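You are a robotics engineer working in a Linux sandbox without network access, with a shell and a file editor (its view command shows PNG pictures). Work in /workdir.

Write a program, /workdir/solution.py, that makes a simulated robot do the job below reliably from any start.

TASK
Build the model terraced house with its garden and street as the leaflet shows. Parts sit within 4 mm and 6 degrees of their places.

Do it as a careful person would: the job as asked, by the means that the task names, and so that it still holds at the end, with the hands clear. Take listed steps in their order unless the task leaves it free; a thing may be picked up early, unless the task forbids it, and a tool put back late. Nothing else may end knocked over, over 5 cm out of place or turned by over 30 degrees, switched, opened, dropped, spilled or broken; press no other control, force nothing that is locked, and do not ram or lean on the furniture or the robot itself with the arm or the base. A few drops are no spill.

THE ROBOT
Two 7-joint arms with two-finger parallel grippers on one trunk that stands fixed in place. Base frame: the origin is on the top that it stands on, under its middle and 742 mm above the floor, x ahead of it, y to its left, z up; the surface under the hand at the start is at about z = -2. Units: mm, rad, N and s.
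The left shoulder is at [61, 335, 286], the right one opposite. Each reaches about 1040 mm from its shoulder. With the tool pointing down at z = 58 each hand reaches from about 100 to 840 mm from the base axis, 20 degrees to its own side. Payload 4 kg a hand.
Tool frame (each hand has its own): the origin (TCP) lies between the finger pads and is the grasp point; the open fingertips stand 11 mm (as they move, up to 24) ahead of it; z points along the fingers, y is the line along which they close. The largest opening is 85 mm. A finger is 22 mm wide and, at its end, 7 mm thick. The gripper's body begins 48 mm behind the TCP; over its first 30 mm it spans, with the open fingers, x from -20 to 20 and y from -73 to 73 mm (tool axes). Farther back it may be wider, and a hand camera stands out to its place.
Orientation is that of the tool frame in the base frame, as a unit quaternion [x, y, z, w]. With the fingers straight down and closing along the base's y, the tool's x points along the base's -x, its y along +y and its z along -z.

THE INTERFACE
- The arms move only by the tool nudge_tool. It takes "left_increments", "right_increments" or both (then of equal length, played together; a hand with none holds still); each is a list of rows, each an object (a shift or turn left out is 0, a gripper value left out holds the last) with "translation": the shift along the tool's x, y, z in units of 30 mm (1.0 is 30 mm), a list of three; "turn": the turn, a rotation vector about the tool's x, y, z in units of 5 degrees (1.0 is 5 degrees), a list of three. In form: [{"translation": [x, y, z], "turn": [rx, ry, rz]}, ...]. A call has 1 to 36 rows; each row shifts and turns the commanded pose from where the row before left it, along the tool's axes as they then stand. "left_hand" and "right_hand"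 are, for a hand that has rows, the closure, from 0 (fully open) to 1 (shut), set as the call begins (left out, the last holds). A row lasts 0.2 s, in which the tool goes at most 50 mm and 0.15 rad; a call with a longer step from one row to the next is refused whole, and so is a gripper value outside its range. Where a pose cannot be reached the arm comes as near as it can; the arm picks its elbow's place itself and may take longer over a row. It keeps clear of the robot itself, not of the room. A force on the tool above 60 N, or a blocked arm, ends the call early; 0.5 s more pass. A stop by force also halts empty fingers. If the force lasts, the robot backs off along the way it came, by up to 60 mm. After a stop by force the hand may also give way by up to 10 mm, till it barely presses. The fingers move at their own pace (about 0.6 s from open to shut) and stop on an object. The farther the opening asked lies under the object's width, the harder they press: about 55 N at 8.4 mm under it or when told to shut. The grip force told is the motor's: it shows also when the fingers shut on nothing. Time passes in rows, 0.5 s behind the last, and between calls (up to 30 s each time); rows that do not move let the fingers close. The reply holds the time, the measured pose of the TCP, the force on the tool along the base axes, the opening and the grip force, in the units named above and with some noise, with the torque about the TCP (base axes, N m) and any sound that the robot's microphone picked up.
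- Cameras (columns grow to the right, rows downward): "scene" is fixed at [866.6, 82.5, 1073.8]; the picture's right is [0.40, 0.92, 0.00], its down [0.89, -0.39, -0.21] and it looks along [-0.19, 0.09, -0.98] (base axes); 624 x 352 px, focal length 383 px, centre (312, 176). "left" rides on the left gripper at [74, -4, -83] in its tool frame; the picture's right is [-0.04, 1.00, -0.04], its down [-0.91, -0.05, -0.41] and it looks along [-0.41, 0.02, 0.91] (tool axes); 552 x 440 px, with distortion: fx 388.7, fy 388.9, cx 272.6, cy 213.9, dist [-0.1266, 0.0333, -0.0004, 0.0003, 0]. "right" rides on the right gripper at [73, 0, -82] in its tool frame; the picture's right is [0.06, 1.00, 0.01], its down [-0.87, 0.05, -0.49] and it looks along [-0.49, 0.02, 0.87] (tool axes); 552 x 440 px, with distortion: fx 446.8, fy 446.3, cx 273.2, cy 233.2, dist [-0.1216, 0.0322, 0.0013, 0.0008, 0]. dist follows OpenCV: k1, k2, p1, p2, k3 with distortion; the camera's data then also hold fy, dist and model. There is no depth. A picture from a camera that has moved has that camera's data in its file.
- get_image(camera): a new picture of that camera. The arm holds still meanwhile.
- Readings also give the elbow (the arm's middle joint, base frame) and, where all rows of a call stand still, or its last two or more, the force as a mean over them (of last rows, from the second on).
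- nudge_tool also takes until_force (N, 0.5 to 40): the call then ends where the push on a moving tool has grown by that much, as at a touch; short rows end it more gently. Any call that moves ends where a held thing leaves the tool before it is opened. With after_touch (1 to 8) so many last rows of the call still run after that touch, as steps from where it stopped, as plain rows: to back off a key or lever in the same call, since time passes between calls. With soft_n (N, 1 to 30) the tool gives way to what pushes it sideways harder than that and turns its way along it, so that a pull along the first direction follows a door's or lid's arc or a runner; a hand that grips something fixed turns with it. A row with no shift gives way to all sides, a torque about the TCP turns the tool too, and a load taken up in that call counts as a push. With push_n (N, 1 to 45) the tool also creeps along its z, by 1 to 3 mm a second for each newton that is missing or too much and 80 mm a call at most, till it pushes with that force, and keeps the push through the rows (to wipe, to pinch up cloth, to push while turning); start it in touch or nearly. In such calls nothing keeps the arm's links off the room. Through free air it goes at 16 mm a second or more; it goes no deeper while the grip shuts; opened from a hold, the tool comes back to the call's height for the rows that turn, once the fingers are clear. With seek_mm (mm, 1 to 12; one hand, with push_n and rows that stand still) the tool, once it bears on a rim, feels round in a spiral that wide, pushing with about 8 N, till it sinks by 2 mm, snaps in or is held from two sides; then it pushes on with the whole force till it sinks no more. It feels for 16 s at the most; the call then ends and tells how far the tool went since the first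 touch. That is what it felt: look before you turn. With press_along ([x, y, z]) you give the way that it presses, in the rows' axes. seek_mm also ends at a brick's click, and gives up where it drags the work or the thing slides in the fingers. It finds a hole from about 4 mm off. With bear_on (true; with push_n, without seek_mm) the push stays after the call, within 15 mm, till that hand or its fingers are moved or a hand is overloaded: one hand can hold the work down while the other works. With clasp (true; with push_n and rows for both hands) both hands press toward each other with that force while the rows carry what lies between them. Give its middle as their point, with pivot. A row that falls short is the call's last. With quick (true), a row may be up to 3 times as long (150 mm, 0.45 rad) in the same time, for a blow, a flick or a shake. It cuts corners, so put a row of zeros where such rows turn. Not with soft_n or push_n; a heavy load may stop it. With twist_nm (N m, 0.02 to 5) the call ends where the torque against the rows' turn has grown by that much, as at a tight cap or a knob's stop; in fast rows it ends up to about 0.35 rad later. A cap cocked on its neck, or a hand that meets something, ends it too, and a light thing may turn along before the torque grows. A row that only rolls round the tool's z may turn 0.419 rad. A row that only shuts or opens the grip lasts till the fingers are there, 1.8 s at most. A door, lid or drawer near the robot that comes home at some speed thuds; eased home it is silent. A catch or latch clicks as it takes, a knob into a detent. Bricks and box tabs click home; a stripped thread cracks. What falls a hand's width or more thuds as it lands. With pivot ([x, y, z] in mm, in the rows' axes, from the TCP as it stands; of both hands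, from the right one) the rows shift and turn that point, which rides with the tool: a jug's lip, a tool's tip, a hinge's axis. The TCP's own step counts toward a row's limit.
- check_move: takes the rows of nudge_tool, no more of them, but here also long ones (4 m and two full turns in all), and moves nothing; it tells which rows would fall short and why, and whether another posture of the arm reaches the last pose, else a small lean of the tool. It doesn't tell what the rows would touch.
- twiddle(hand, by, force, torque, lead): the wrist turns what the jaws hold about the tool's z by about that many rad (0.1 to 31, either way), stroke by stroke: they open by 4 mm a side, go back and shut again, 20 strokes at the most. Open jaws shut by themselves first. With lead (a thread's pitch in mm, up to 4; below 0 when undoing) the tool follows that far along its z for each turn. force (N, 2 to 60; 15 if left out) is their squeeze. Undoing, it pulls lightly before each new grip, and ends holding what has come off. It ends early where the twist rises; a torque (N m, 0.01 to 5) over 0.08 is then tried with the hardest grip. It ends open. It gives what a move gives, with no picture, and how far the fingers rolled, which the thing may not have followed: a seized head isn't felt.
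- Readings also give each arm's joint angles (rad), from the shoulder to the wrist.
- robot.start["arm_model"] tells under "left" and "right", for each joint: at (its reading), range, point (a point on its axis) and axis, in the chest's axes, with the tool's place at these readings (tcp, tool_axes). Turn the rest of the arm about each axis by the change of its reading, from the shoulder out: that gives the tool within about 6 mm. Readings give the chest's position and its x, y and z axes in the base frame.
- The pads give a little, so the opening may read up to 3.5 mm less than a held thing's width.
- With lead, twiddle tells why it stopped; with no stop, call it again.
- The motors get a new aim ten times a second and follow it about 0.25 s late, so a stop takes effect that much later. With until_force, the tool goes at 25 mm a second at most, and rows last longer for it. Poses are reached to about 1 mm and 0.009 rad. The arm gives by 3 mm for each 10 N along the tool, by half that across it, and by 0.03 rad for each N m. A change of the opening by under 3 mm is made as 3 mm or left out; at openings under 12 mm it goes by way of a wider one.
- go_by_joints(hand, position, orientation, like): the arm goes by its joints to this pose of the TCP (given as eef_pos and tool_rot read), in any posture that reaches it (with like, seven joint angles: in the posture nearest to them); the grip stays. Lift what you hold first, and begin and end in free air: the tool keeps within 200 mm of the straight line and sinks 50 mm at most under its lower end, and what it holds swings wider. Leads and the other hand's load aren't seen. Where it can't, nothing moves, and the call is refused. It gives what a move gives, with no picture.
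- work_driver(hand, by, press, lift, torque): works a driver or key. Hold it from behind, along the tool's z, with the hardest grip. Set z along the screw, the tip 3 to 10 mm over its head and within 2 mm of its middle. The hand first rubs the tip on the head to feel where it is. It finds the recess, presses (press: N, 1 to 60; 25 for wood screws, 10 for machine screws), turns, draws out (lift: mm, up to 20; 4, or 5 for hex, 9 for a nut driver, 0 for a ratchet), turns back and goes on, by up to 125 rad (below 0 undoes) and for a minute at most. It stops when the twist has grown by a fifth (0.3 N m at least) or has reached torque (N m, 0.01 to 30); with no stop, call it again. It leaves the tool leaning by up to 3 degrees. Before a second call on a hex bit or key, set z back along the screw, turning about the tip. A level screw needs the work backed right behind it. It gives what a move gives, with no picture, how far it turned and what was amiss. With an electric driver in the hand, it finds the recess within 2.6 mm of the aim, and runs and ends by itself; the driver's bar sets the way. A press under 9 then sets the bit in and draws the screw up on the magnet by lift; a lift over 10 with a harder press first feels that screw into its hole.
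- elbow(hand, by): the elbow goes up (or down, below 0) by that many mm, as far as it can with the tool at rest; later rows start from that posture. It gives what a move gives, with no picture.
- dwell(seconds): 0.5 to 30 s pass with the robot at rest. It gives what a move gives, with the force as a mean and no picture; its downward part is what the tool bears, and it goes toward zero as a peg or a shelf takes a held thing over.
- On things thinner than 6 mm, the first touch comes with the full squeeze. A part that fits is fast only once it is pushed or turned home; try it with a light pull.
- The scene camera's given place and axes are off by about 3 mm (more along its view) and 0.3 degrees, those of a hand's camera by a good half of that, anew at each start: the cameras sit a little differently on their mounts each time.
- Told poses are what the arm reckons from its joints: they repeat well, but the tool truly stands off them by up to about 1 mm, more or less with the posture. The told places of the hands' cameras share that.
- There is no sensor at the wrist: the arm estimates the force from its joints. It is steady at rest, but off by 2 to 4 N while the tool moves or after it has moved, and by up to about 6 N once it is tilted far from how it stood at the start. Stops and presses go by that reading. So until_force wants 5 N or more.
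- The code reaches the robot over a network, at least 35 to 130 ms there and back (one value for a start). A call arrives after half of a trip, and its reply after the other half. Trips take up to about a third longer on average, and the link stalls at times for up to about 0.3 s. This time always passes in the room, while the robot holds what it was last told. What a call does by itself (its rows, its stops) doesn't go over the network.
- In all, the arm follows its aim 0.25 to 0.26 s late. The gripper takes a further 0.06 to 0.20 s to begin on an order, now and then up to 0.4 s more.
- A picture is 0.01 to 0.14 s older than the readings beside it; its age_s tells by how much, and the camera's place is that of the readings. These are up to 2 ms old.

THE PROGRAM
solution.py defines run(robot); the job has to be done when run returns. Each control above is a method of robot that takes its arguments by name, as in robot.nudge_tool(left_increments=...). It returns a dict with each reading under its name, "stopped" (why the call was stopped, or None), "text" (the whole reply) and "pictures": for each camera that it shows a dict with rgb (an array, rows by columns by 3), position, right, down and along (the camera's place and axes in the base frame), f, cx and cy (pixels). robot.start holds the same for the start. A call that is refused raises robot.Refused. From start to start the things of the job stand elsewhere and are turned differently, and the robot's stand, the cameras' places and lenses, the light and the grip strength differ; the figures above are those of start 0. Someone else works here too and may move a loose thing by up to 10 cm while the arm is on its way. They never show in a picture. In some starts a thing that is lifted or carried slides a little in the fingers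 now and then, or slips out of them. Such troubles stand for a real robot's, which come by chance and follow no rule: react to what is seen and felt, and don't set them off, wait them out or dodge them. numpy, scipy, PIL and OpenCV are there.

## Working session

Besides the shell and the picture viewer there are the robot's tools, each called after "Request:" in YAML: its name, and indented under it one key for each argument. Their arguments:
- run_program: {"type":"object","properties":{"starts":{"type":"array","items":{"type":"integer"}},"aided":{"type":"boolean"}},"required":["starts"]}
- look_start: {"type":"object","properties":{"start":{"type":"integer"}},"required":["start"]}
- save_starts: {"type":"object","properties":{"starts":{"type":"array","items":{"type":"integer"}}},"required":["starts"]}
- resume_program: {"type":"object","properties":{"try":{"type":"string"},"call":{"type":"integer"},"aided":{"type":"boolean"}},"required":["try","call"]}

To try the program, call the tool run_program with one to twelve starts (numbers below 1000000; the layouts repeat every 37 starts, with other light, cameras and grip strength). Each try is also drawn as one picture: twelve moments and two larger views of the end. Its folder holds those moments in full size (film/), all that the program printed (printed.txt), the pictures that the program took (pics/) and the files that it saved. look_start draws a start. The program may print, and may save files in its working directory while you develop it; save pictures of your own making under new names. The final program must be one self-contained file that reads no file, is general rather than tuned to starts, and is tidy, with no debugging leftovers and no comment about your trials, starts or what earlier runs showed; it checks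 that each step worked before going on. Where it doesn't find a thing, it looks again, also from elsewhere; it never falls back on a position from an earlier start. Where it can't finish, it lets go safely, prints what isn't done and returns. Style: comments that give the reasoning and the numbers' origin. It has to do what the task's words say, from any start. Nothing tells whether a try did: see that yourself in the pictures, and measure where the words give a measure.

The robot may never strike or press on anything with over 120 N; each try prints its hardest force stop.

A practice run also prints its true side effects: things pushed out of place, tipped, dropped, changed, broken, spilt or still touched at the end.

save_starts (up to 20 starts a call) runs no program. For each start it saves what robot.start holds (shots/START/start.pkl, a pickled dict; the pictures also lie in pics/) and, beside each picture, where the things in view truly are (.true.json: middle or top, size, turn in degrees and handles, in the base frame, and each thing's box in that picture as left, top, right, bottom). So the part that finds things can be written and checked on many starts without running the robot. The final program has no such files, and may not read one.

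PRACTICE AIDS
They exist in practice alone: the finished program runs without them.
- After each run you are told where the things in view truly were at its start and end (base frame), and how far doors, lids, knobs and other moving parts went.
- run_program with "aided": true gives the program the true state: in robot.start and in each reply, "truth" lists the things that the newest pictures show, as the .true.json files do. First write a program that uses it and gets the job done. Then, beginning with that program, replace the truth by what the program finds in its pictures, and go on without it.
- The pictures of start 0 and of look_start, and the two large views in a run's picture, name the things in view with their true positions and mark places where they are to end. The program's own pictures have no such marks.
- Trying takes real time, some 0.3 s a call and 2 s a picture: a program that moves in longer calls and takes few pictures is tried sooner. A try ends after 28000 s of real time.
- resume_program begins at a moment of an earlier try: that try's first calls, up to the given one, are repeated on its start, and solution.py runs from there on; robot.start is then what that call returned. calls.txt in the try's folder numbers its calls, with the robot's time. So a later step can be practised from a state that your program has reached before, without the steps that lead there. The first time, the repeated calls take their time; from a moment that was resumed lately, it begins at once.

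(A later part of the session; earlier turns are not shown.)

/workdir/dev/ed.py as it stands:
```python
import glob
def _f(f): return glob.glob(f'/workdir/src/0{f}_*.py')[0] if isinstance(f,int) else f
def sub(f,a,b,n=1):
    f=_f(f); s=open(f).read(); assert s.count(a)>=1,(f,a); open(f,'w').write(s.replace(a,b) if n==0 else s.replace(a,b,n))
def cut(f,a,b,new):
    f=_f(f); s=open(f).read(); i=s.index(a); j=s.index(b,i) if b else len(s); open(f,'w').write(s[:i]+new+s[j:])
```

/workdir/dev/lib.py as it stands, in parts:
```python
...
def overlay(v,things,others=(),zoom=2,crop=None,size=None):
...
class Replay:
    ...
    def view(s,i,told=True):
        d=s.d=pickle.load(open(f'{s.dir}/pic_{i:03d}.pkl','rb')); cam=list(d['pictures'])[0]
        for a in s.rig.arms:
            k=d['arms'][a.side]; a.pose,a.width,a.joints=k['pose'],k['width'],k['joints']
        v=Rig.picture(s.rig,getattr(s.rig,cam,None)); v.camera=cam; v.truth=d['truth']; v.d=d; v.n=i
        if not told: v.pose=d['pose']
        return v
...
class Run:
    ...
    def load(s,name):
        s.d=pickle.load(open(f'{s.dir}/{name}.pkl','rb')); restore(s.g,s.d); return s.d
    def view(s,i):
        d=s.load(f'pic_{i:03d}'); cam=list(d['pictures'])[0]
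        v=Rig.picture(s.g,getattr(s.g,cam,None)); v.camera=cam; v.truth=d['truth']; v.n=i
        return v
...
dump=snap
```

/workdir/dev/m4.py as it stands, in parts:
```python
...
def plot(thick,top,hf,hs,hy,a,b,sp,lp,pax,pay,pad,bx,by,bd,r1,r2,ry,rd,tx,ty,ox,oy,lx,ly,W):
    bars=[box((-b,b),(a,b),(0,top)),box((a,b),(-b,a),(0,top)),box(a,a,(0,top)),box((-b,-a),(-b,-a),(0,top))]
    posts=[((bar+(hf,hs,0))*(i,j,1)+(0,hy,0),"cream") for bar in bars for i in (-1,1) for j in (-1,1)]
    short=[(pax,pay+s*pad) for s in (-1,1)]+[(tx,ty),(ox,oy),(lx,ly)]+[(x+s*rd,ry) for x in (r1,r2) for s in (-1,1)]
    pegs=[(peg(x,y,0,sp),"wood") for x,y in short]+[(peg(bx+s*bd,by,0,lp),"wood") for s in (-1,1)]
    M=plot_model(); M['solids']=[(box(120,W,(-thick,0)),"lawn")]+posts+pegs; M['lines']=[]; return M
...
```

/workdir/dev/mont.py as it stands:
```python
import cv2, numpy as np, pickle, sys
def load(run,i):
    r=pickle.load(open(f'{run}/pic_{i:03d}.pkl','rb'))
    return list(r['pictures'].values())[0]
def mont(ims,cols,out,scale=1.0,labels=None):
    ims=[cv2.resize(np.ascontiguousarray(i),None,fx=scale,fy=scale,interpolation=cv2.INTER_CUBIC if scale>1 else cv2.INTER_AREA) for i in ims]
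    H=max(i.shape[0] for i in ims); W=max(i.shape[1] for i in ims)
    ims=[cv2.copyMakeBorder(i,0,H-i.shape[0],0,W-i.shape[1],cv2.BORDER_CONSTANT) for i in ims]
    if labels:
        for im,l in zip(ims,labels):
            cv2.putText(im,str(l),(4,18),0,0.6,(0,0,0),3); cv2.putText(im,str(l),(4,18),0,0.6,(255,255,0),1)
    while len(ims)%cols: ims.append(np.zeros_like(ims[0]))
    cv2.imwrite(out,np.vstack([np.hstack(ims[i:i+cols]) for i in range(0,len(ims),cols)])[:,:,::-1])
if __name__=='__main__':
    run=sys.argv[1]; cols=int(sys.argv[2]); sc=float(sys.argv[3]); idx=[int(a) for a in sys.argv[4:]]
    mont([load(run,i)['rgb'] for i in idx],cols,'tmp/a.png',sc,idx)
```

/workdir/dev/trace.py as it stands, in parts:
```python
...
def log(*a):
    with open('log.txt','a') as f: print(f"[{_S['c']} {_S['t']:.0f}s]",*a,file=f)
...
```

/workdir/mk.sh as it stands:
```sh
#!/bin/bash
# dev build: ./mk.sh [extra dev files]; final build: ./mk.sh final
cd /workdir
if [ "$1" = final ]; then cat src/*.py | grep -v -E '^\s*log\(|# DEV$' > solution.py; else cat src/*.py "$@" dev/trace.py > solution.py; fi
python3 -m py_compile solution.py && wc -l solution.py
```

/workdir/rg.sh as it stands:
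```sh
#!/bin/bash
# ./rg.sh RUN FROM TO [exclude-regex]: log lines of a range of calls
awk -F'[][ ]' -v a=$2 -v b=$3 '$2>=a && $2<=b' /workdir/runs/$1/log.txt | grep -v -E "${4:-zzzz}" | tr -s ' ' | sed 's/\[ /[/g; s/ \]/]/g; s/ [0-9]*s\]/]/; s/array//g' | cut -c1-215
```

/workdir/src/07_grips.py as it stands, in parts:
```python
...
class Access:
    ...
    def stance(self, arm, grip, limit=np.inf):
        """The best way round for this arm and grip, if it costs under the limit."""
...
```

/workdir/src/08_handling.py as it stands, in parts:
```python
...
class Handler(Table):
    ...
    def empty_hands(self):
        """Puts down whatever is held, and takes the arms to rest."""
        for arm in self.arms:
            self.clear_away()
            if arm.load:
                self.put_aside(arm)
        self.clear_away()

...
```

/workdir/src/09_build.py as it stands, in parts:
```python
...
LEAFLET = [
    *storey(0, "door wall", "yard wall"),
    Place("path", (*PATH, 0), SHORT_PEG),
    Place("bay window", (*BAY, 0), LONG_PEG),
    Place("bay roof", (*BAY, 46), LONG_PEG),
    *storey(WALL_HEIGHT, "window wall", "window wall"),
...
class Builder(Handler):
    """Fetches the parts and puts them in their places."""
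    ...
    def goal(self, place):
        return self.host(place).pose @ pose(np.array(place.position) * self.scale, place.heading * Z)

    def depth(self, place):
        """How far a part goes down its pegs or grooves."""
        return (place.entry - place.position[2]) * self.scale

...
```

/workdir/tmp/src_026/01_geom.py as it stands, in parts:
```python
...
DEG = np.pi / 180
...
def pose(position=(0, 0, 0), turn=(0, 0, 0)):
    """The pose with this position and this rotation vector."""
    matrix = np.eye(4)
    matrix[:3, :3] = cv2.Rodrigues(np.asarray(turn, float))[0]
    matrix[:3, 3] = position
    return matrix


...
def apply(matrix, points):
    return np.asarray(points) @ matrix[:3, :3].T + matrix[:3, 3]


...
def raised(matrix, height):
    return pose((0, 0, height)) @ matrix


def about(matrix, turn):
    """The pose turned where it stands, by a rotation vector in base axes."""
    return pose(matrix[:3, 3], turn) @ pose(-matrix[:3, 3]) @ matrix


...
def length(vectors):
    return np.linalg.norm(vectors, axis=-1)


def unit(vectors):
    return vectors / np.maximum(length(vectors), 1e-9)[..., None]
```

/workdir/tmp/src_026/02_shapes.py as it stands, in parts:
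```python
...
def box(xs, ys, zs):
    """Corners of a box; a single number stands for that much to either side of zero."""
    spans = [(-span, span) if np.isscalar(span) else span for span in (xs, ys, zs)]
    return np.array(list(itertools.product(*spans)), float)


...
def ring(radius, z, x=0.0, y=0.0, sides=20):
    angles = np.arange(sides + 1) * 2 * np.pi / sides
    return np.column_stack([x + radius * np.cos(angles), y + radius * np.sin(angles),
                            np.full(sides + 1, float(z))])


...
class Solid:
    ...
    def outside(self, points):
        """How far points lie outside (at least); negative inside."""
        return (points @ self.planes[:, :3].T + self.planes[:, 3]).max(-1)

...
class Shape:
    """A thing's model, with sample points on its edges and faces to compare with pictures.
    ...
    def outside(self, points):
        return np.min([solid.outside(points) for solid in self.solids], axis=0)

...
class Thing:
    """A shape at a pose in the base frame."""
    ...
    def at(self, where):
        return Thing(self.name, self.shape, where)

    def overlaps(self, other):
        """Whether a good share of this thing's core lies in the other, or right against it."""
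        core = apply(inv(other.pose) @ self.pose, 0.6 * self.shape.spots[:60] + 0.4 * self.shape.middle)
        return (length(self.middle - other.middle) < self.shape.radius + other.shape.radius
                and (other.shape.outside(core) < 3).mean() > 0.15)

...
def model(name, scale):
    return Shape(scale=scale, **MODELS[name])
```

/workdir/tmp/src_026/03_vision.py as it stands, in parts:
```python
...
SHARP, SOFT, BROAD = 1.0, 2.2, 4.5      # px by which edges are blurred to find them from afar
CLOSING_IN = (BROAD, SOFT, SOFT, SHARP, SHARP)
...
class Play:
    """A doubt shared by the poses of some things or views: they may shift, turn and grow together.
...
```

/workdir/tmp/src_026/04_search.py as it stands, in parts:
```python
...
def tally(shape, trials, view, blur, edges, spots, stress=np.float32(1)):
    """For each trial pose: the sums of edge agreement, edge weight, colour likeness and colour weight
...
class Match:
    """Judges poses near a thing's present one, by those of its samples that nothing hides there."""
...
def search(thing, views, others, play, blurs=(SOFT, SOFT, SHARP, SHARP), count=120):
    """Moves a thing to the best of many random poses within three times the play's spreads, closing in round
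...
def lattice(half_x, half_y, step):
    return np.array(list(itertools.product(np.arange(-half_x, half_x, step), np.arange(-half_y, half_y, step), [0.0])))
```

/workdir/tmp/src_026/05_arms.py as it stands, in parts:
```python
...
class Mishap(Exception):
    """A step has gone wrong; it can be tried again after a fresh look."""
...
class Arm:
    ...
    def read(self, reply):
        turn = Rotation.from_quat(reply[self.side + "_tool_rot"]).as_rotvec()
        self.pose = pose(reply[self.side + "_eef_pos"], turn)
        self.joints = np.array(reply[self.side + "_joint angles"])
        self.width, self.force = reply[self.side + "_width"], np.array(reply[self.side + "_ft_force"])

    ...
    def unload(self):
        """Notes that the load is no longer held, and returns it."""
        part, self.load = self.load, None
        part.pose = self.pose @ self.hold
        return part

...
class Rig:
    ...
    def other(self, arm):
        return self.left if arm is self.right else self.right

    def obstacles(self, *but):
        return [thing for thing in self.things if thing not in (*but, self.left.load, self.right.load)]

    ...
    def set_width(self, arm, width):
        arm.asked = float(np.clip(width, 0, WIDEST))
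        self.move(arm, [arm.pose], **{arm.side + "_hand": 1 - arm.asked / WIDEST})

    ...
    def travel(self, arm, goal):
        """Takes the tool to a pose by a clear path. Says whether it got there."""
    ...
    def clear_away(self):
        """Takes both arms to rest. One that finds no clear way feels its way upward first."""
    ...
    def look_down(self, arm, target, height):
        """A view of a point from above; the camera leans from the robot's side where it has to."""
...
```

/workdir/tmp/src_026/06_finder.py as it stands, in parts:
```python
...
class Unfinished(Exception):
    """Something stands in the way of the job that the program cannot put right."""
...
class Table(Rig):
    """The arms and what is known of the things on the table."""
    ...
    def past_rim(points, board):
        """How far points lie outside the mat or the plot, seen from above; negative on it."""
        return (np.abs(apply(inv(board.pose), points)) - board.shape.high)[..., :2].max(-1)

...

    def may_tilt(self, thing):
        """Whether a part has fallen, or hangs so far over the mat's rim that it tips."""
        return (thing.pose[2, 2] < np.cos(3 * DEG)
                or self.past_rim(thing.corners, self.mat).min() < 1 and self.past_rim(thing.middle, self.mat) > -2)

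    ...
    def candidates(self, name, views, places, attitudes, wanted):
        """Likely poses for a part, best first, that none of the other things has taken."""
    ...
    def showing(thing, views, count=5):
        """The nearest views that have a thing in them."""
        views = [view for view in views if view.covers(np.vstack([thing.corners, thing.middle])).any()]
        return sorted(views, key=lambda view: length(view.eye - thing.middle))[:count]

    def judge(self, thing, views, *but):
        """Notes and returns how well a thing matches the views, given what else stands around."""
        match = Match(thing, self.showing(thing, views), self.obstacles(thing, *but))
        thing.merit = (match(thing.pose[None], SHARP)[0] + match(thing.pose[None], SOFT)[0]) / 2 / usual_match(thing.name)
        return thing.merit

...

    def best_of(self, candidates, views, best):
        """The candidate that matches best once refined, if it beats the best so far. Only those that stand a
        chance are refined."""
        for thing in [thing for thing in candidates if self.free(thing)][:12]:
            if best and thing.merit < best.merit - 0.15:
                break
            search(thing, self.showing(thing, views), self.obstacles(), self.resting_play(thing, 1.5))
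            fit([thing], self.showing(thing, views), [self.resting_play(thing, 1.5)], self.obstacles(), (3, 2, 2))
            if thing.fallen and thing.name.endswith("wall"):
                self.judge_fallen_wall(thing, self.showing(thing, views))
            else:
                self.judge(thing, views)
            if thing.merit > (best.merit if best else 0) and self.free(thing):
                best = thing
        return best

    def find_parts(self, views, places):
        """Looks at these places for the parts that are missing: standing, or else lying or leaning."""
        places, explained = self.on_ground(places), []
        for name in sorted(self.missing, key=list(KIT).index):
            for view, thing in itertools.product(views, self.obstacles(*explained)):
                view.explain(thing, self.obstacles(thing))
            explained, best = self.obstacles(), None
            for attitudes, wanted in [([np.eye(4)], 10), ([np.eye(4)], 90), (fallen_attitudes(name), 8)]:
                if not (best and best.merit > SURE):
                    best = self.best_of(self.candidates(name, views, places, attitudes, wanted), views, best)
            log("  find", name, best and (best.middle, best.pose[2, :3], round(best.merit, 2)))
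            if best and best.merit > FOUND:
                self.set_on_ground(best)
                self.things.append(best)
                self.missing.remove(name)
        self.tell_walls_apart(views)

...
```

```bash
cd /workdir/dev && sed -n '560,570p' ../runs/028_start57/moves.txt | cut -c1-200; grep -n '"path"' -A4 ../src/02_shapes.py; sed -n '/^COLOURS/,/^}/p' ../src/02_shapes.py; sed -n '/^def plot_model/,/^def mat_model/p' ../src/02_shapes.py; cat > ../tmp/q10.py <<'E'
import sys; sys.path.insert(0,'/workdir/dev')
import lib,re
from lib import *
r=Run('028_start57'); g=r.g; ims=[]
V=[r.view(i) for i in range(111,116)]
r.load('step_719')
t=Thing('path',model('path',g.scale),pose((614.5,36.5,g.plot.pose[2,3]),-128*DEG*Z))
print(g.plot.pose[2,3], g.judge(t,V))
search(t,V,g.things,Play([],pose(t.middle),2,4),CLOSING_IN,1000); print(t.middle,t.pose[2,:3],g.judge(t,V))
m=Match(t,V,g.things)
for v,*s in m.samples: q=tally(t.shape,t.pose[None],v,SOFT,*s)[:,0]; print(q[0]/q[1],q[2]/q[3])
c=Thing('c',Shape([(box(35,35,10),'wood')]),t.pose)
mont([overlay(v,[t],g.things,crop=c,size=330) for v in V[:4]],4,'/workdir/tmp/a.png')
E
python3 ../tmp/q10.py
```

```text
701 1094.5 nudge l 1 {} [529.7, 390.6, 263.4] F [-1.2, 0.0, -0.8] w 84.8 0.0 q [-2.47 -0.5  -1.83  1.77 -0.75  1.06  0.96]  
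702 1096.2 nudge l 5 {} [510.1, 533.4, 258.1] F [1.2, -1.3, -2.4] w 84.8 0.0 q [-2.79 -0.47 -1.87  1.85 -0.9   0.93  1.2 ]  
703 1097.0 nudge l 1 {} [510.1, 533.1, 258.0] F [1.2, -1.1, -2.3] w 84.8 0.1 q [-2.79 -0.47 -1.87  1.85 -0.9   0.93  1.2 ]  
705 1100.4 nudge l 1 {} [510.2, 533.1, 258.0] F [1.2, -1.2, -2.4] w 84.8 0.0 q [-2.79 -0.47 -1.87  1.85 -0.9   0.93  1.2 ]  
706 1102.3 nudge l 5 {} [661.6, 494.1, 258.4] F [-0.7, -0.8, -2.6] w 84.8 0.0 q [-2.88 -0.72 -2.02  1.43 -0.98  1.08  0.98]  
707 1103.1 nudge l 1 {} [661.4, 494.5, 258.5] F [-0.8, -0.7, -2.7] w 84.8 0.0 q [-2.88 -0.72 -2.02  1.43 -0.98  1.08  0.98]  
709 1104.2 nudge l 1 {} [661.4, 494.5, 258.4] F [-0.7, -0.7, -2.6] w 84.8 0.1 q [-2.88 -0.72 -2.02  1.43 -0.98  1.08  0.98]  
710 1106.0 nudge l 6 {} [682.1, 321.1, 262.4] F [-0.7, -1.9, -1.6] w 84.8 0.1 q [-2.62 -0.78 -2.    1.26 -0.86  1.24  0.67]  
711 1106.8 nudge l 1 {} [682.3, 321.9, 262.3] F [-0.4, -1.8, -0.8] w 84.8 0.0 q [-2.63 -0.78 -2.    1.26 -0.86  1.25  0.67]  
713 1107.8 nudge l 1 {} [682.3, 322.0, 262.4] F [-0.5, -1.7, -0.7] w 84.8 0.0 q [-2.63 -0.78 -2.    1.26 -0.86  1.25  0.67]  
714 1109.8 nudge l 6 {} [696.6, 134.0, 263.0] F [0.1, -1.6, -0.8] w 84.8 0.0 q [-2.38 -0.89 -1.98  1.04 -0.85  1.32  0.27]  
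338:    "path": dict(solids=[(box(13, 21, (0, 10)), "cream")], lines=holes([(0, -12), (0, 12)], 10),
339-                 patches=[(box(13, 21, (10, 10)), "tiles")]),
340-    "stack": dict(solids=[(box(11, 20, (0, 24)), "brick")], lines=holes([(0, -11), (0, 11)], 24)),
341-    "railing": dict(solids=[(box(34, 6, (0, 12.7)), "brick"), (box(22.5, 1.2, (12.7, 29)), "black"),
342-                            (box(22.5, 1.2, (29, 32)), None)], lines=holes([(-27, 0), (27, 0)], 12.7)),
COLOURS = {
    "wood": ((0.00, 0.32), (-0.55, -0.12), (60, 255)),
    "cream": ((-0.10, 0.14), (-0.28, 0.05), (50, 255)),
    "white": ((-0.12, 0.12), (-0.12, 0.10), (140, 255)),
    "tiles": ((-0.08, 0.15), (-0.12, 0.12), (30, 255)),
    "slate": ((-0.16, 0.08), (-0.01, 0.22), (40, 175)),
    "glass": ((-0.40, 0.08), (-0.08, 0.30), (10, 200)),
    "black": ((-0.10, 0.20), (-0.18, 0.15), (0, 75)),
    "brick": ((0.28, 0.90), (-0.55, 0.05), (25, 170)),
    "bark": ((0.00, 0.60), (-0.55, 0.05), (0, 90)),
    "stock": ((0.06, 0.30), (-0.40, -0.10), (30, 150)),
    "clay": ((0.22, 0.75), (-0.85, -0.12), (45, 220)),
    "red": ((0.55, 2.50), (-1.60, 0.70), (15, 190)),
    "leaf": ((-1.20, -0.25), (-1.40, -0.30), (20, 150)),
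    "lawn": ((-0.38, -0.02), (-0.90, -0.10), (80, 240)),
    "paper": ((-0.12, 0.15), (-0.25, 0.10), (140, 255)),
    "print": ((-0.05, 0.90), (-0.55, 0.10), (20, 220)),
    "felt": ((-0.70, -0.08), (-0.30, 0.02), (20, 130)),
}
def plot_model():
    # A post is four bars that leave two grooves, 5.6 mm wide for walls of 4 mm.
    bars = [box((-8.8, 8.8), (2.8, 8.8), (0, POST_TOP)), box((2.8, 8.8), (-8.8, 2.8), (0, POST_TOP)),
            box(2.8, 2.8, (0, POST_TOP)), box((-8.8, -2.8), (-8.8, -2.8), (0, POST_TOP))]
    posts = [((bar + (HALF_FRONT, HALF_SIDE, 0)) * (i, j, 1) + (0, HOUSE_Y, 0), "cream")
             for bar in bars for i in (-1, 1) for j in (-1, 1)]
    short = [(PATH[0], PATH[1] + side) for side in (-12, 12)] + [TREE, PILLAR_BOX, LAMP]
    short += [(x + side, y) for x, y in RAILINGS for side in (-27, 27)]
    pegs = [(peg(x, y, 0, SHORT_PEG), "wood") for x, y in short]
    pegs += [(peg(BAY[0] + side, BAY[1], 0, LONG_PEG), "wood") for side in (-11, 11)]
    return dict(solids=[(box(120, 110, (-11.5, 0)), "lawn")] + posts + pegs,
                lines=[(rectangle((-70, 70), (-10, 90), 0), Z), ([(-120, -66, 0), (120, -66, 0)], Z)],
                patches=[(box(120, 110, (-11.5, -0.1)), "wood"), (box(120, (-110, -66), 0), "white"),
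                         (box(70, (-10, 90), 0), "wood")], pitch=2.0)


def wall_model(width, face, back=None, panes=()):
    half = width / 2
    patches = [(box(half, (-2, -2), (0, WALL_HEIGHT)), face), (box(half, (2, 2), (0, WALL_HEIGHT)), back or face)]
    patches += [(box(xs, (-2, -2 if back else 2), zs), "glass") for xs, zs in panes]
    return dict(solids=[(box(half, 2, (0, WALL_HEIGHT)), "wood")], patches=patches, pitch=2.0)


def roof_model():
    gable = [(x, y, z) for x in (-84, 84) for y, z in ((-67, PLUG), (67, PLUG), (-67, 11), (67, 11), (0, 51.2))]
    return dict(solids=[(np.array(gable, float), "slate"), (box((-45, 80.5), 3, (47, 62.5)), "clay"),
                        (box((CHIMNEY_X - 12, CHIMNEY_X + 12), 21, (36, CHIMNEY_Z)), "tiles"),
                        (box(66, 40, (0, PLUG)), None), (box(60, 46, (0, PLUG)), None)]
                + [(peg(CHIMNEY_X, side, CHIMNEY_Z, CHIMNEY_PEG), "wood") for side in (-11, 11)],
                patches=[(box((side, side), 67, (0, 52)), "brick") for side in (-84, 84)]
                + [(box(84, 67, (0, 11)), "brick")], pitch=2.0)


def mat_model(fittings):
9.826924595282838 0.5225868709744451
[614.59  35.44  18.43] [-0.03  0.06  1.  ] 0.6667636677360003
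0.38833678 0.99948144
0.49482208 0.9793913
0.38114142 0.97245294
0.5795131 0.9722956
0.27250224 0.97337574
```

View /workdir/tmp/a.png

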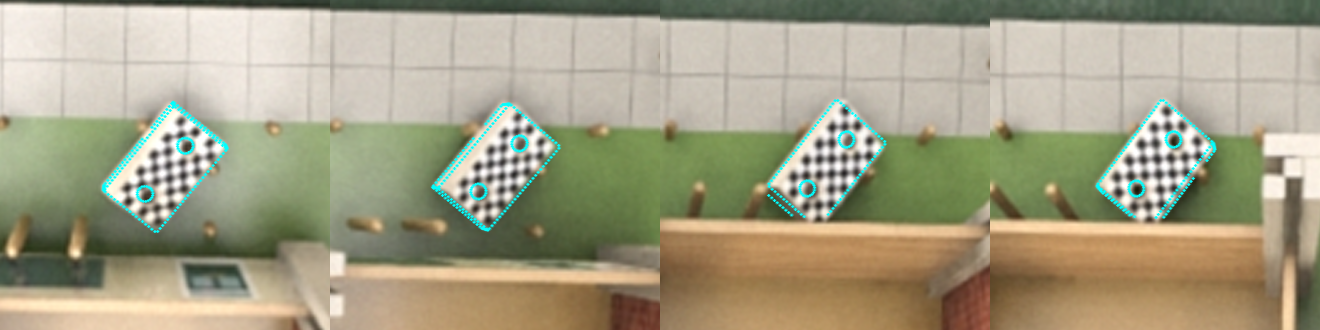

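```bash
cd /workdir && python3 - <<'E'
import glob,re
for f in sorted(glob.glob('runs/0[12][0-9]_*/log.txt')):
    if int(f[5:8])<19: continue
    L=open(f).read().split('\n')
    for i,l in enumerate(L):
        if 'slipped out' in l:
            prev=L[i-1].split(']',1)[1].split()[0]; c0=int(L[i-1][1:].split()[0]); c=int(l[1:].split()[0])
            name=re.search('the (.*) has',l).group(1)
            # was the grip a normal one?
            kind=[x.split(']',1)[1].split()[0] for x in L[:i] if re.search(r'\] +(plan|handover|shift) ',x)][-1]
            nxt=[x for x in L[i+1:i+12] if ' find ' in x or 'in place' in x][:2]
            s=[re.sub(r'\s+',' ',x.split(']',1)[1]).replace('array','').replace(name,'') for x in nxt]
            s=[x for x in s if 'find' in x][:1] or s[:1]
            print(f[5:-8].replace('_start',':'),c,name,kind,prev,'+%d'%(c-c0),re.sub(r'(\d\d)\.\d*',r'\1',s[0])[:75] if s else '')
E
```

```text
019:39 608 pot plan shut +1  find  (([630, -86, 13]), ([-0.99, 0.12, 0.01]), 0.8)
022:42 208 plain wall plan shut +1  find  (([ 551, -296, 19]), ([0. , 1. , 0.01]), 1.25)
022:42 649 bay window plan shut +3  find  (([661, 272, 27]), ([0., 0., 1.]), 0.31)
023:83 532 window wall plan shut +1  find long wall (([518, -78, 37]), ([0., 0., 1.]), 1.01)
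023:84 100 plain wall plan shut +1  find  (([ 656, -253, 37 ]), ([0., 0., 1.]), 1.11)
023:84 812 railing plan shut +3  find  (([675, 190, 12 ]), ([-0., 1., -0.]), 1.09)
024:122 223 yard wall plan shut +2  find long wall (([ 625, -167, 8.28]), ([0. , 0.98, 0.21]), 1.01)
025:13 219 yard wall plan shut +3  find long wall (([ 586, -163, 11]), ([-0.02, 0.98, -0.19]), 0.65)
025:14 151 plain wall plan shut +1  find  (([ 475, -288, 35]), ([0., 0., 1.]), 1.03)
025:14 257 door wall plan shut +2  find long wall (([ 613, -143, 35 ]), ([0., 0., 1.]), 1.15)
025:14 606 plain wall plan shut +1  find  (([ 474, -288, 34]), ([0., 0., 1.]), 1.01)
025:14 1027 railing plan shut +3  find  (([668, 291, 10]), ([ 0.01, 1. , -0.01]), 0.95)
025:19 231 plain wall plan off +2  in place  54 1.15 [-0.48 0.58 -1.23]
025:19 535 plain wall plan shut +1  find  (([ 560, -259, 15]), ([0.03, 0.98, 0.21]), 1.2)
025:21 671 railing plan shut +3  find  (([606, -30, 23]), ([ 0.02, -0.97, 0.24]), 0.87)
025:21 951 railing plan shut +3  find  (([462, 324, 7.29]), ([ 0. , -1. , -0.05]), 0.91)
026:49 537 plain wall handover MISHAP +5  find  (([ 592 , -322, 32]), ([0.18, 0.61, 0.77]), 0.65)
026:52 208 plain wall plan shut +1  find  (([ 563, -258, 29]), ([0., 0., 1.]), 1.21)
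027:56 1366 plain wall handover shut +3  find  (([698, 447, 6.57]), ([0., 1., 0.]), 1.19)
028:43 406 plain wall shift shut +4  find  (([615, 187, 22]), ([-0.04, 0.99, 0.14]), 1.29)
028:46 439 path plan shut +3  find  (([590, 118, 22]), ([0., 0., 1.]), 0.67)
028:46 1200 plain wall plan shut +3  find  (([560 , 19, 21]), ([ 0.23, 0.97, -0.04]), 0.95)
028:46 1492 plain wall handover MISHAP +5  find  (([ 554 , -195, 14 ]), ([-0.07, 0.98, 0.17]), 1.16)
028:49 484 bay roof plan shut +3  find  (([584, 265, 4.93]), ([0., 0., 1.]), 1.23)
028:49 720 plain wall handover shut +2  find  (([ 410, -293, 8.85]), ([-0.02, 0.96, 0.27]), 1.14)
028:57 371 yard wall plan shut +2  find long wall (([ 411, -134, -2.48]), ([-0.03, -0.97, 0.24]), 0.72)
028:57 568 path plan shut +3  find  (([659, 72, 23]), ([-0.99, -0.07, -0.1 ]), 0.44)
```

```bash
cd /workdir && grep -E "^56[5-9] " runs/028_start57/moves.txt | cut -c1-190;  ./rg.sh 028_start46 420 1000 "measure|off |watch|walls|house|hover|lower" | cut -c1-130 | head -50
```

```text
565 917.7 nudge l 1 {'left_hand': 0.816631455399061} [670.8, 546.4, 14.9] F [0.1, -0.1, -1.0] w 25.5 28.9 q [-0.65  1.17 -0.76  1.11  0.83  1.05  2.51]  
566 919.7 nudge l 7 {} [671.1, 546.1, 45.3] F [0.7, -0.4, -1.2] w 25.5 28.3 q [-0.65  1.13 -0.77  1.1   0.81  1.1   2.52]  
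567 921.1 nudge l 1 {} [671.0, 546.1, 44.8] F [0.7, -0.5, -1.2] w 25.5 28.8 q [-0.65  1.13 -0.77  1.1   0.81  1.1   2.52]  
568 927.7 nudge l 34 {} [626.1, 30.2, 81.7] F [0.8, -1.0, 0.0] w 15.1 0.0 q [ 0.38  1.08 -0.26  0.82  0.19  1.34 -0.55] stopped in row 31 (left hand): the held thing left the tool; the comma
569 928.8 nudge l 1 {} [626.2, 30.3, 81.8] F [0.6, -0.9, -0.1] w 15.1 0.0 q [ 0.38  1.08 -0.26  0.82  0.19  1.34 -0.55]  
[422] == path
[426] review path 1.0 1.27 [-0.21 0.03 0.21] 88
[426] plan left [559.94 559.07 9.14] w 25 tip [0. 4.51 4.86] cost 0.4 0.59 z [-0.34 0.04 -0.94]
[434] ground 1.22
[436] shut 25.2 25.4 [-0.09 -0.31 -0.18]
[439] MISHAP the path has slipped out
[464] in place path 90 0.01 [2.36 1.42 0.66]
[490] find path (([590.97, 118.49, 22.66]), ([0., 0., 1.]), 0.67)
[490] == path
[494] review path 1.0 0.73 [0.9 1.85 0.46] 101
[494] MISHAP no hand can bring the path to its place
[519] in place path 102 0.02 [0.52 2.4 -0.52]
[545] find path (([638.14, 183.01, 30.28]), ([-0.99, 0.06, 0.12]), 0.47)
[567] find path (([651.32, 235.21, 33.96]), ([0. , -1. , 0.04]), 0.42)
[645] find path (([589.1 , 117.79, 22.39]), ([0., 0., 1.]), 0.6)
[645] == path
[667] find path (([628.13, 92.14, 27.84]), ([-0.99, -0.14, 0.11]), 0.51)
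[689] find path (([590.92, 118.54, 24.12]), ([0., 0., 1.]), 0.65)
[693] review path 1.0 0.75 [0.27 2.12 0.29] 146
[693] MISHAP no hand can bring the path to its place
[717] in place path 147 0.02 [2.03 2.18 0.47]
[743] find path (([637.7 , 181.8 , 31.85]), ([-0.99, -0.04, 0.11]), 0.44)
[765] find path (([591.04, 118.01, 22.47]), ([0., 0., 1.]), 0.6)
[843] find path (([324.66, 4.26, 8.17]), ([-0.97, 0.17, -0.16]), 0.51)
[843] == path
[865] find path (([589.82, 116.76, 26.53]), ([0.97, -0.04, 0.26]), 0.64)
[869] review path 1.0 0.72 [0.13 -0.14 -0.31] 186
[869] MISHAP no hand can bring the path to its place
[893] in place path 187 0.01 [2.38 1.44 0.88]
[919] find path (([638.34, 182.21, 30.69]), ([-0.99, -0.03, 0.11]), 0.49)
[941] find path (([651.07, 235.38, 34.91]), ([-0.01, -1. , -0.03]), 0.45)
```

```bash
cd /workdir && for e in 022:42:649 023:84:812 024:122:223 025:13:219 025:14:257 025:14:1027 025:21:671 025:21:951 028:43:406 028:46:439 028:46:1200 028:49:484 028:49:720 028:57:371 028:57:568; do IFS=: read r s c <<< "$e"; echo -n "$e "; grep -B1 "^$c " runs/${r}_start$s/moves.txt | sed -E 's/^[0-9]+ [0-9.]+ nudge [lr] ([0-9]+) \{.*\} (\[[^]]*\]) F.* q \[[^]]*\] *(stopped in row [0-9]+)?.*/\1 \2 \3/' | tr '\n' ' '; echo; done; python3 - <<'E'
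import json,glob
d=json.load(open(glob.glob('/workdir/shots/0/pics/*scene.true.json')[0]))
d=d if isinstance(d,list) else list(d.values())[0]
print([t for t in d if 'path' in t['name']])
E
cd dev; sed -i 's/^search(t,V,g.things,Play(\[\],pose(t.middle),2,4),CLOSING_IN,1000);/for k in (1,0.5,0.15): search(t,V,g.things,Play([],pose(t.middle),2.5*k,12*k),CLOSING_IN[1:],600)\n/; s/^ print(t.middle/print(t.middle/' ../tmp/q10.py; sed -i 's/^ print(t.middle/print(t.middle/' ../tmp/q10.py; time python3 ../tmp/q10.py
```

```text
022:42:649 1 [646.0, 193.3, 78.8]  36 [619.9, 144.5, 206.4] stopped in row 17 
023:84:812 1 [679.3, 243.7, 57.1]  31 [652.0, 175.4, 182.9] stopped in row 13 
024:122:223 7 [654.2, -160.6, 97.1]  4 [654.6, -160.4, 111.8] stopped in row 4 
025:13:219 4 [545.5, -162.8, 110.7]  29 [518.1, -125.7, 222.1] stopped in row 9 
025:14:257 7 [613.1, -149.2, 104.0]  4 [612.4, -149.5, 118.7] stopped in row 4 
025:14:1027 1 [694.5, 309.4, 53.7]  36 [681.7, 263.9, 180.9] stopped in row 10 
025:21:671 1 [687.6, 286.8, 59.7]  32 [580.1, -58.9, 94.9] stopped in row 28 
025:21:951 1 [443.6, 291.2, 59.1]  36 [462.4, 242.8, 229.8] stopped in row 10 
028:43:406 36 [511.4, 195.4, 226.5]  11 [509.4, 262.3, 147.2] stopped in row 7 
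028:46:439 4 [558.2, 575.3, 66.6]  35 [595.8, 110.4, 77.4] stopped in row 32 
028:46:1200 4 [657.2, -224.3, 120.3]  17 [531.7, 148.7, 234.1] stopped in row 15 
028:49:484 1 [622.6, 319.6, 51.9]  36 [578.1, 246.8, 178.5] stopped in row 15 
028:49:720 8 [411.5, -337.5, 49.8]  4 [411.5, -338.7, 65.3] stopped in row 4 
028:57:371 7 [445.6, -148.6, 97.1]  4 [446.0, -148.4, 111.9] stopped in row 4 
028:57:568 1 [671.0, 546.1, 44.8]  34 [626.1, 30.2, 81.7] stopped in row 31 
9.826924595282838 0.5225868709744451
[614.79  35.38  17.83] [-0.07  0.06  1.  ] 0.6832646019976878
0.38413024 0.9995072
0.4878426 0.97795963
0.4169896 0.97927094
0.6080253 0.9592162
0.26900226 0.97747636Traceback (most recent call last):
  File "<stdin>", line 4, in <module>
TypeError: 'float' object is not iterable

real	0m1.500s
user	0m1.762s
sys	0m0.123s
```

```bash
cd /workdir/dev && python3 - <<'E'
import json,glob
d=json.load(open(glob.glob('/workdir/shots/0/pics/*scene.true.json')[0]))
print(d.keys()); print([t for v in d.values() if isinstance(v,list) for t in v if isinstance(t,dict) and 'stack' in t.get('name','')])
E
cat > ../tmp/q10.py <<'E'
import sys; sys.path.insert(0,'/workdir/dev')
import lib,re
from lib import *
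ims=[]
for run,i0,st,P in (('028_start57',111,719,(614.5,36.5,20,-128)),('028_start46',90,490,(591,118,26,None))):
    r=Run(run); g=r.g
    V=[r.view(i) for i in range(i0,i0+5)]
    r.load(f'step_{st}'); g.things=[t for t in g.things if t.name!='path']
    sh=model('path',g.scale); res=[]
    for yaw in ([P[3]] if P[3] else range(0,180,30)):
      for a in [0*X]+list(ring(25*DEG,0,sides=6)[1:]):
        t=Thing('path',sh,pose(P[:3],a)@pose(turn=yaw*DEG*Z)@pose(-sh.middle))
        for k in (1,0.4,0.15): search(t,V,g.things,Play([],pose(t.middle),1.5*k,7*k),CLOSING_IN[1:],300)
        res.append((g.judge(t,V),t))
    res.sort(key=lambda x:-x[0])
    for m,t in res[:4]: print(round(m,2),t.middle,t.pose[2,:3],g.plot.pose[2,3])
    t=res[0][1]
    c=Thing('c',Shape([(box(25,25,10),'wood')]),t.pose)
    ims+=[overlay(v,[t],g.things,crop=c,size=330) for v in V]
mont(ims,5,'/workdir/tmp/a.png')
E
time python3 ../tmp/q10.py
```

```text
dict_keys(['time_s', 'things'])
[{'name': 'chimney stack', 'centre': [651.0, 515.0, 18.0], 'size': [22.0, 40.0, 24.0], 'yaw': -149.0, 'tilt': 0, 'foot_top_z': [6.0, 30.0], 'box': [410, 121, 425, 138]}]
0.76 [614.71  35.68  19.83] [-0.38  0.05  0.93] 9.826924595282838
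0.75 [614.76  35.49  19.14] [-0.37  0.04  0.93] 9.826924595282838
0.72 [614.73  35.53  17.89] [-0.16  0.04  0.99] 9.826924595282838
0.68 [614.65  35.36  17.15] [-0.08  0.07  0.99] 9.826924595282838
0.8 [590.71 118.04  26.65] [-0.39 -0.02  0.92] 15.48642000021418
0.8 [590.8  117.84  26.  ] [-0.38 -0.03  0.92] 15.48642000021418
0.8 [590.83 117.82  26.28] [-0.39 -0.01  0.92] 15.48642000021418
0.77 [590.88 118.29  26.66] [-0.31 -0.02  0.95] 15.48642000021418
real	0m9.111s
user	0m9.480s
sys	0m0.139s
```

View /workdir/tmp/a.png

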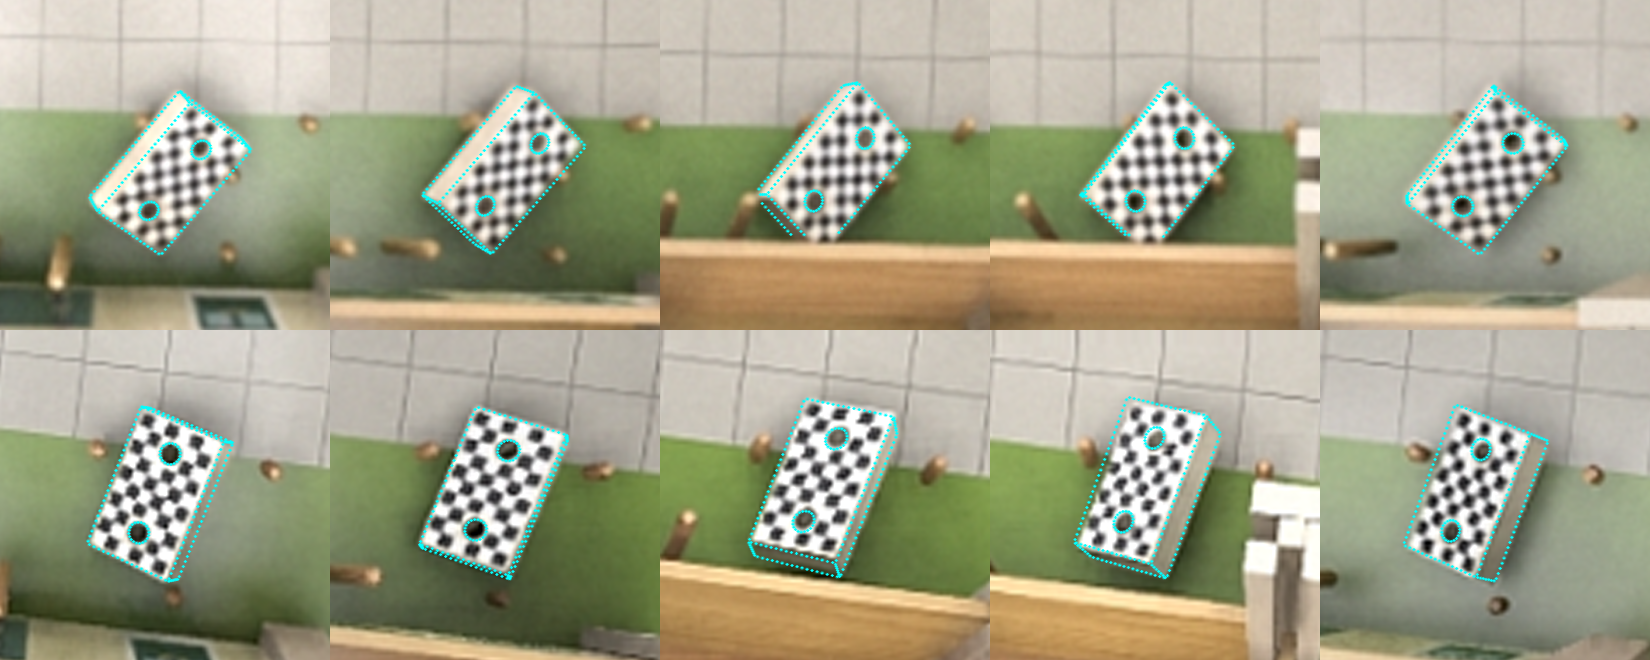

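```bash
cd /workdir && sed -n '/^def ring/,/^def /p' src/02_shapes.py | head -8; sed -n '/^class Shape/,/^class Thing/p' src/02_shapes.py | grep -n -i -B1 -A3 "cage" | head -30; grep -n "PEG\b.*=\|^WALL_HEIGHT\|^PLUG\|POST_TOP.*=" src/02_shapes.py | head; cat dev/trace.py | head -60
```

```text
def ring(radius, z, x=0.0, y=0.0, sides=20):
    angles = np.arange(sides + 1) * 2 * np.pi / sides
    return np.column_stack([x + radius * np.cos(angles), y + radius * np.sin(angles),
                            np.full(sides + 1, float(z))])


def turned(profile, x=0.0, y=0.0, sides=20):
26-        self.sharp = (bend < np.cos(29 * DEG)) | (bend > 0.9999)
27:        self.cage = np.vstack([self.corners, self._along(
28-            [edge for solid in self.solids for edge in solid.edges], max(pitch, 3))[0]])
29-        self._paint(drawn, [(corners * scale, colour) for corners, colour in patches])
30-
251:POST_TOP, WALL_HEIGHT = 131.0, 65.0
255:CHIMNEY_X, CHIMNEY_Z, CHIMNEY_PEG = -68.0, 53.0, 88.0   # on the roof
256:PLUG = 7.0                                              # under the roof; it goes between the walls
257:SHORT_PEG, LONG_PEG = 12.0, 56.0

# ---- development only ----
import pickle as _pk, time as _tm, traceback as _tb
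np.set_printoptions(precision=2,suppress=True,linewidth=200,legacy='1.25')
_T0=_tm.time(); _S={'n':0,'t':0,'c':0,'truth':None}
def log(*a):
    with open('log.txt','a') as f: print(f"[{_S['c']} {_S['t']:.0f}s]",*a,file=f)
class _Spy:
    def __init__(s,r): s.r=r; s.start=r.start; s.Refused=r.Refused
    def __getattr__(s,n):
        def call(**k):
            r=getattr(s.r,n)(**k); _S['c']+=1; _S['t']=r.get('time_s',_S['t']); _S['truth']=r.get('truth',_S['truth']); _S['last']=r
            if n!='get_image':
                h=k.get('hand') or ('left' if 'left_increments' in k else 'right')
                with open('moves.txt','a') as f: print(_S['c'],_S['t'],n[:5],h[0],len(k.get(h+'_increments',[])),{a:b for a,b in k.items() if not isinstance(b,list)},r[h+'_eef_pos'],'F',r[h+'_ft_force'],'w',r[h+'_width'],r[h+'_grasp_force'],'q',np.array(r[h+'_joint angles']),r['stopped'] or '',[l for l in r['text'].split('\n') if 'sound' in l or 'heard' in l] or '',file=f)
            return r
        return call
_pic=Rig.picture
def _picture(self,arm=None):
    v=_pic(self,arm); r=_S['last']; v.n=_S['n']
    _pk.dump(dict(pictures=r['pictures'],truth=r.get('truth'),pose=v.pose,call=_S['c'],**state(self)),open(f"pic_{_S['n']:03d}.pkl",'wb')); _S['n']+=1
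    return v
Rig.picture=_picture
def snap(g,views,things,at=None):
    _pk.dump(dict(views=[(v.n,v.pose) for v in views],things=[(t.name,at if at is not None and t is things[0] else t.pose) for t in g.things],drawn=[g.things.index(t) for t in things],scale=g.scale),open(f"snap_{views[0].n:03d}.pkl",'wb'))
def state(g):
    return dict(things=[(t.name,t.pose) for t in g.things],scale=g.scale,built2=[(g.things.index(a),LEAFLET.index(b)) for a,b in g.built.items()],merits=[t.merit for t in g.things],aside=g.left.aside,missing=g.missing,
        arms={a.side:dict(pose=a.pose,width=a.width,joints=a.joints,hold=a.hold,grip=a.grip,mount=a.mount,load=a.load and g.things.index(a.load)) for a in g.arms})
def dump(g,tag,**k): _pk.dump(dict(**state(g),**k),open(f"{tag}_{_S['c']}.pkl",'wb'))
_run=run
def run(robot):
    _pk.dump(robot.start,open('start.pkl','wb')); _S['truth']=robot.start.get('truth')
    try: _run(_Spy(robot))
    except Exception: log(_tb.format_exc()); print(_tb.format_exc()[-90:])
    print(f"real {_tm.time()-_T0:.0f} cpu {_tm.process_time():.0f} sim {_S['t']:.0f} pics {_S['n']}")
```

```bash
cd /workdir/dev && python3 - <<'E'
from ed import *
sub(2,'''    def overlaps(self, other):
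        """Whether a good share of this thing's core lies in the other, or right against it."""''','''    def overlaps(self, other):
        """Whether a good share of this thing's core lies in the other or, unless that is the plot, right against it."""''')
sub(2,"(other.shape.outside(core) < 3).mean()","(other.shape.outside(core) < 3 * (other.name != \"plot\")).mean()")
sub(6,'''        """Whether a part has fallen, or hangs so far over the mat's rim that it tips."""
        return (thing.pose[2, 2] < np.cos(3 * DEG)
''','''        """Whether a part has fallen, lies among the plot's pegs, or hangs so far over the mat's rim that it tips."""
        return (thing.pose[2, 2] < np.cos(3 * DEG) or self.past_rim(thing.middle, self.plot) < 0
''')
sub(6,'''    def may_tilt(self''','''    def perches(self, name, places):
        """Where a part that falls toward these places would be caught by the house or by the plot's pegs."""
        points = np.vstack([apply(thing.pose, np.vstack([thing.shape.cage, thing.shape.spots]))
                            for thing in (self.plot, *self.built)])
        shape, places = model(name, self.scale), places[self.past_rim(places, self.plot) < 0]
        under = KDTree(points[:, :2]).query_ball_point
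        tops = np.array([points[under(place[:2], (shape.high - shape.middle)[:2].min() + 2), 2].max(initial=place[2])
                         for place in places])
        return np.column_stack([places[:, :2], tops])[tops > places[:, 2] + 5]

    def may_tilt(self''')
sub(6,'''    def best_of(self''','''    def prop(self, thing, views):
        """Tilts a part every way, as a peg or another part under it would, and leaves it as it matches best."""
        trials = [thing.at(pose(thing.middle, tilt) @ pose(-thing.middle) @ thing.pose) for tilt in ring(25 * DEG, 0, sides=6)[1:]]
        for share in (1, 0.4, 0.15):
            for trial in trials:
                play = Play([], pose(trial.middle), np.multiply(share, (1.5, 1.5, 2.5)), 7 * share)
                search(trial, views, self.obstacles(), play, CLOSING_IN[1:], 300)
            trials = sorted(trials, key=lambda trial: -self.judge(trial, views))[:len(trials) // 2 + 1]
        # So much freedom gains a little by chance.
        if trials[0].merit > thing.merit + 0.06:
            thing.pose, thing.merit = trials[0].pose, trials[0].merit - 0.06

    def best_of(self''')
sub(6,'''                self.judge(thing, views)
            if thing.merit >''','''                self.judge(thing, views)
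            if self.lost and 0.35 < thing.merit < 1:
                self.prop(thing, self.showing(thing, views))
            if thing.merit >''')
sub(6,'''            explained, best = self.obstacles(), None
''','''            explained, best = self.obstacles(), None
            spots = np.vstack([places, self.perches(name, places)]) if self.lost else places
''')
sub(6,"self.candidates(name, views, places, attitudes, wanted), views, best)","self.candidates(name, views, spots, attitudes, wanted), views, best)")
E
cat > drop.py <<'E'

# dev: let some parts fall just above their places, to practise the recovery
_seat=Builder.seat; _done=set(); _K=[0,0]
_TN={'plain wall':'plain brick','door wall':'door','yard wall':'yard','window wall':'two window','roof':'slate','pot':'chimney pot','pillar box':'box'}
def _seat2(self,arm,place,stance,nudges):
    k=_K[0]
    if k in _done or k not in DROP(self): return _seat(self,arm,place,stance,nudges)
    _done.add(k); rnd=np.random.default_rng(int(abs(arm.pose[0,3])*10)); src=unit((arm.pose-stance.tool)[:3,3]*(1,1,0))
    for _ in range(20):
        up=rnd.uniform(0,22); T=pose(src*rnd.uniform(0,up*0.8)+rnd.normal(size=3)*(7,7,0))@raised(stance.tool,self.depth(place)+self.HOVER+up)
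        if self.travel(arm,about(T,rnd.normal(size=3)*(4,4,8)*DEG)): break
    arm.unload(); self.set_width(arm,arm.width+8); self.robot.dwell(seconds=1.5)
    self.clear_away(); v=self.look_down(arm,self.goal(place)[:3,3],250)
    log('DROPPED',place.name,v and v.n,self.goal(place)[:3,3],[(t['centre'],t['yaw'],t['tilt']) for t in _S['truth'] or [] if _TN.get(place.name,place.name) in t['name']])
    raise Mishap('dropped on purpose')
Builder.seat=_seat2
_step=Builder.step; _rec=Builder.recover
def _rec2(self,place):
    _K[1]+=1
    if _K[1]>4: raise Unfinished('dev limit')
    _rec(self,place)
    if self.missing: raise Unfinished('not found')
def _step2(self,place,strayed=None):
    _K[:]=LEAFLET.index(place),0
    try: _step(self,place,strayed)
    except Unfinished as e:
        log('GAVE UP',place.name,e); print('gave up',place.name)
        if _K[0] in (0,1,2,3,7,8,9,10,11): raise
        self.missing=[]; self.empty_hands()
Builder.step=_step2; Builder.recover=_rec2
Table.find_anywhere=lambda self:None
_fp=Table.find_parts
def _fp2(self,views,places):
    dump(self,'find',views=[v.n for v in views],places=places,lost=[(t.name,t.pose) for t in self.lost]); _fp(self,views,places)
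Table.find_parts=_fp2
E
cat > ../tmp/q11.py <<'E'
import sys; sys.path.insert(0,'/workdir/dev')
import lib
from lib import *
for run,i0,st,P in (('028_start57',117,719,(626,30,20)),('028_start46',96,490,(595,110,26))):
    r=Run(run); g=r.g
    V=[r.view(i) for i in range(i0,i0+5)]
    r.load(f'step_{st}'); g.things=[t for t in g.things if t.name!='path']; g.missing=['path']; g.lost=[Thing('path',model('path',g.scale),pose(P))]
    pl=lattice(125,125,4); t0=time.time(); g.find_parts(V,P+pl[length(pl)<125]); print(time.time()-t0)
    g.missing=['path']; g.find_parts(V,P+pl[length(pl)<125])
E
python3 ../tmp/q11.py
```

```text
  find path (array([614.6 ,  36.02,  20.63]), array([-0.41, -0.03, -0.91]), np.float64(0.75))
walls []
21.51196265220642
  find path (array([665.93,  72.17,  13.22]), array([0.09, 0.21, 0.97]), np.float64(0.53))
walls []
  find path (array([590.48, 117.58,  27.  ]), array([-0.48, -0.01,  0.88]), np.float64(0.95))
walls []
2.8210196495056152
  find path (array([627.93,  45.96,  19.37]), array([ 0.15, -0.1 ,  0.98]), np.float64(0.55))
walls []
```

```bash
cd /workdir && cat > tmp/t3.py <<'E'
def DROP(g):
    k=int(g.scale*1e4)%6
    if k>3: del LEAFLET[12:]
    return [(4,6,12,14,15,17,19),(5,11,13,16,18),(4,6,13,15,18,19),(5,12,14,16,17),(2,4,6,8,9,11),(0,3,5,7,10,11)][k]
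E
./mk.sh dev/drop.py tmp/t3.py
```

```text
2370 solution.py
```

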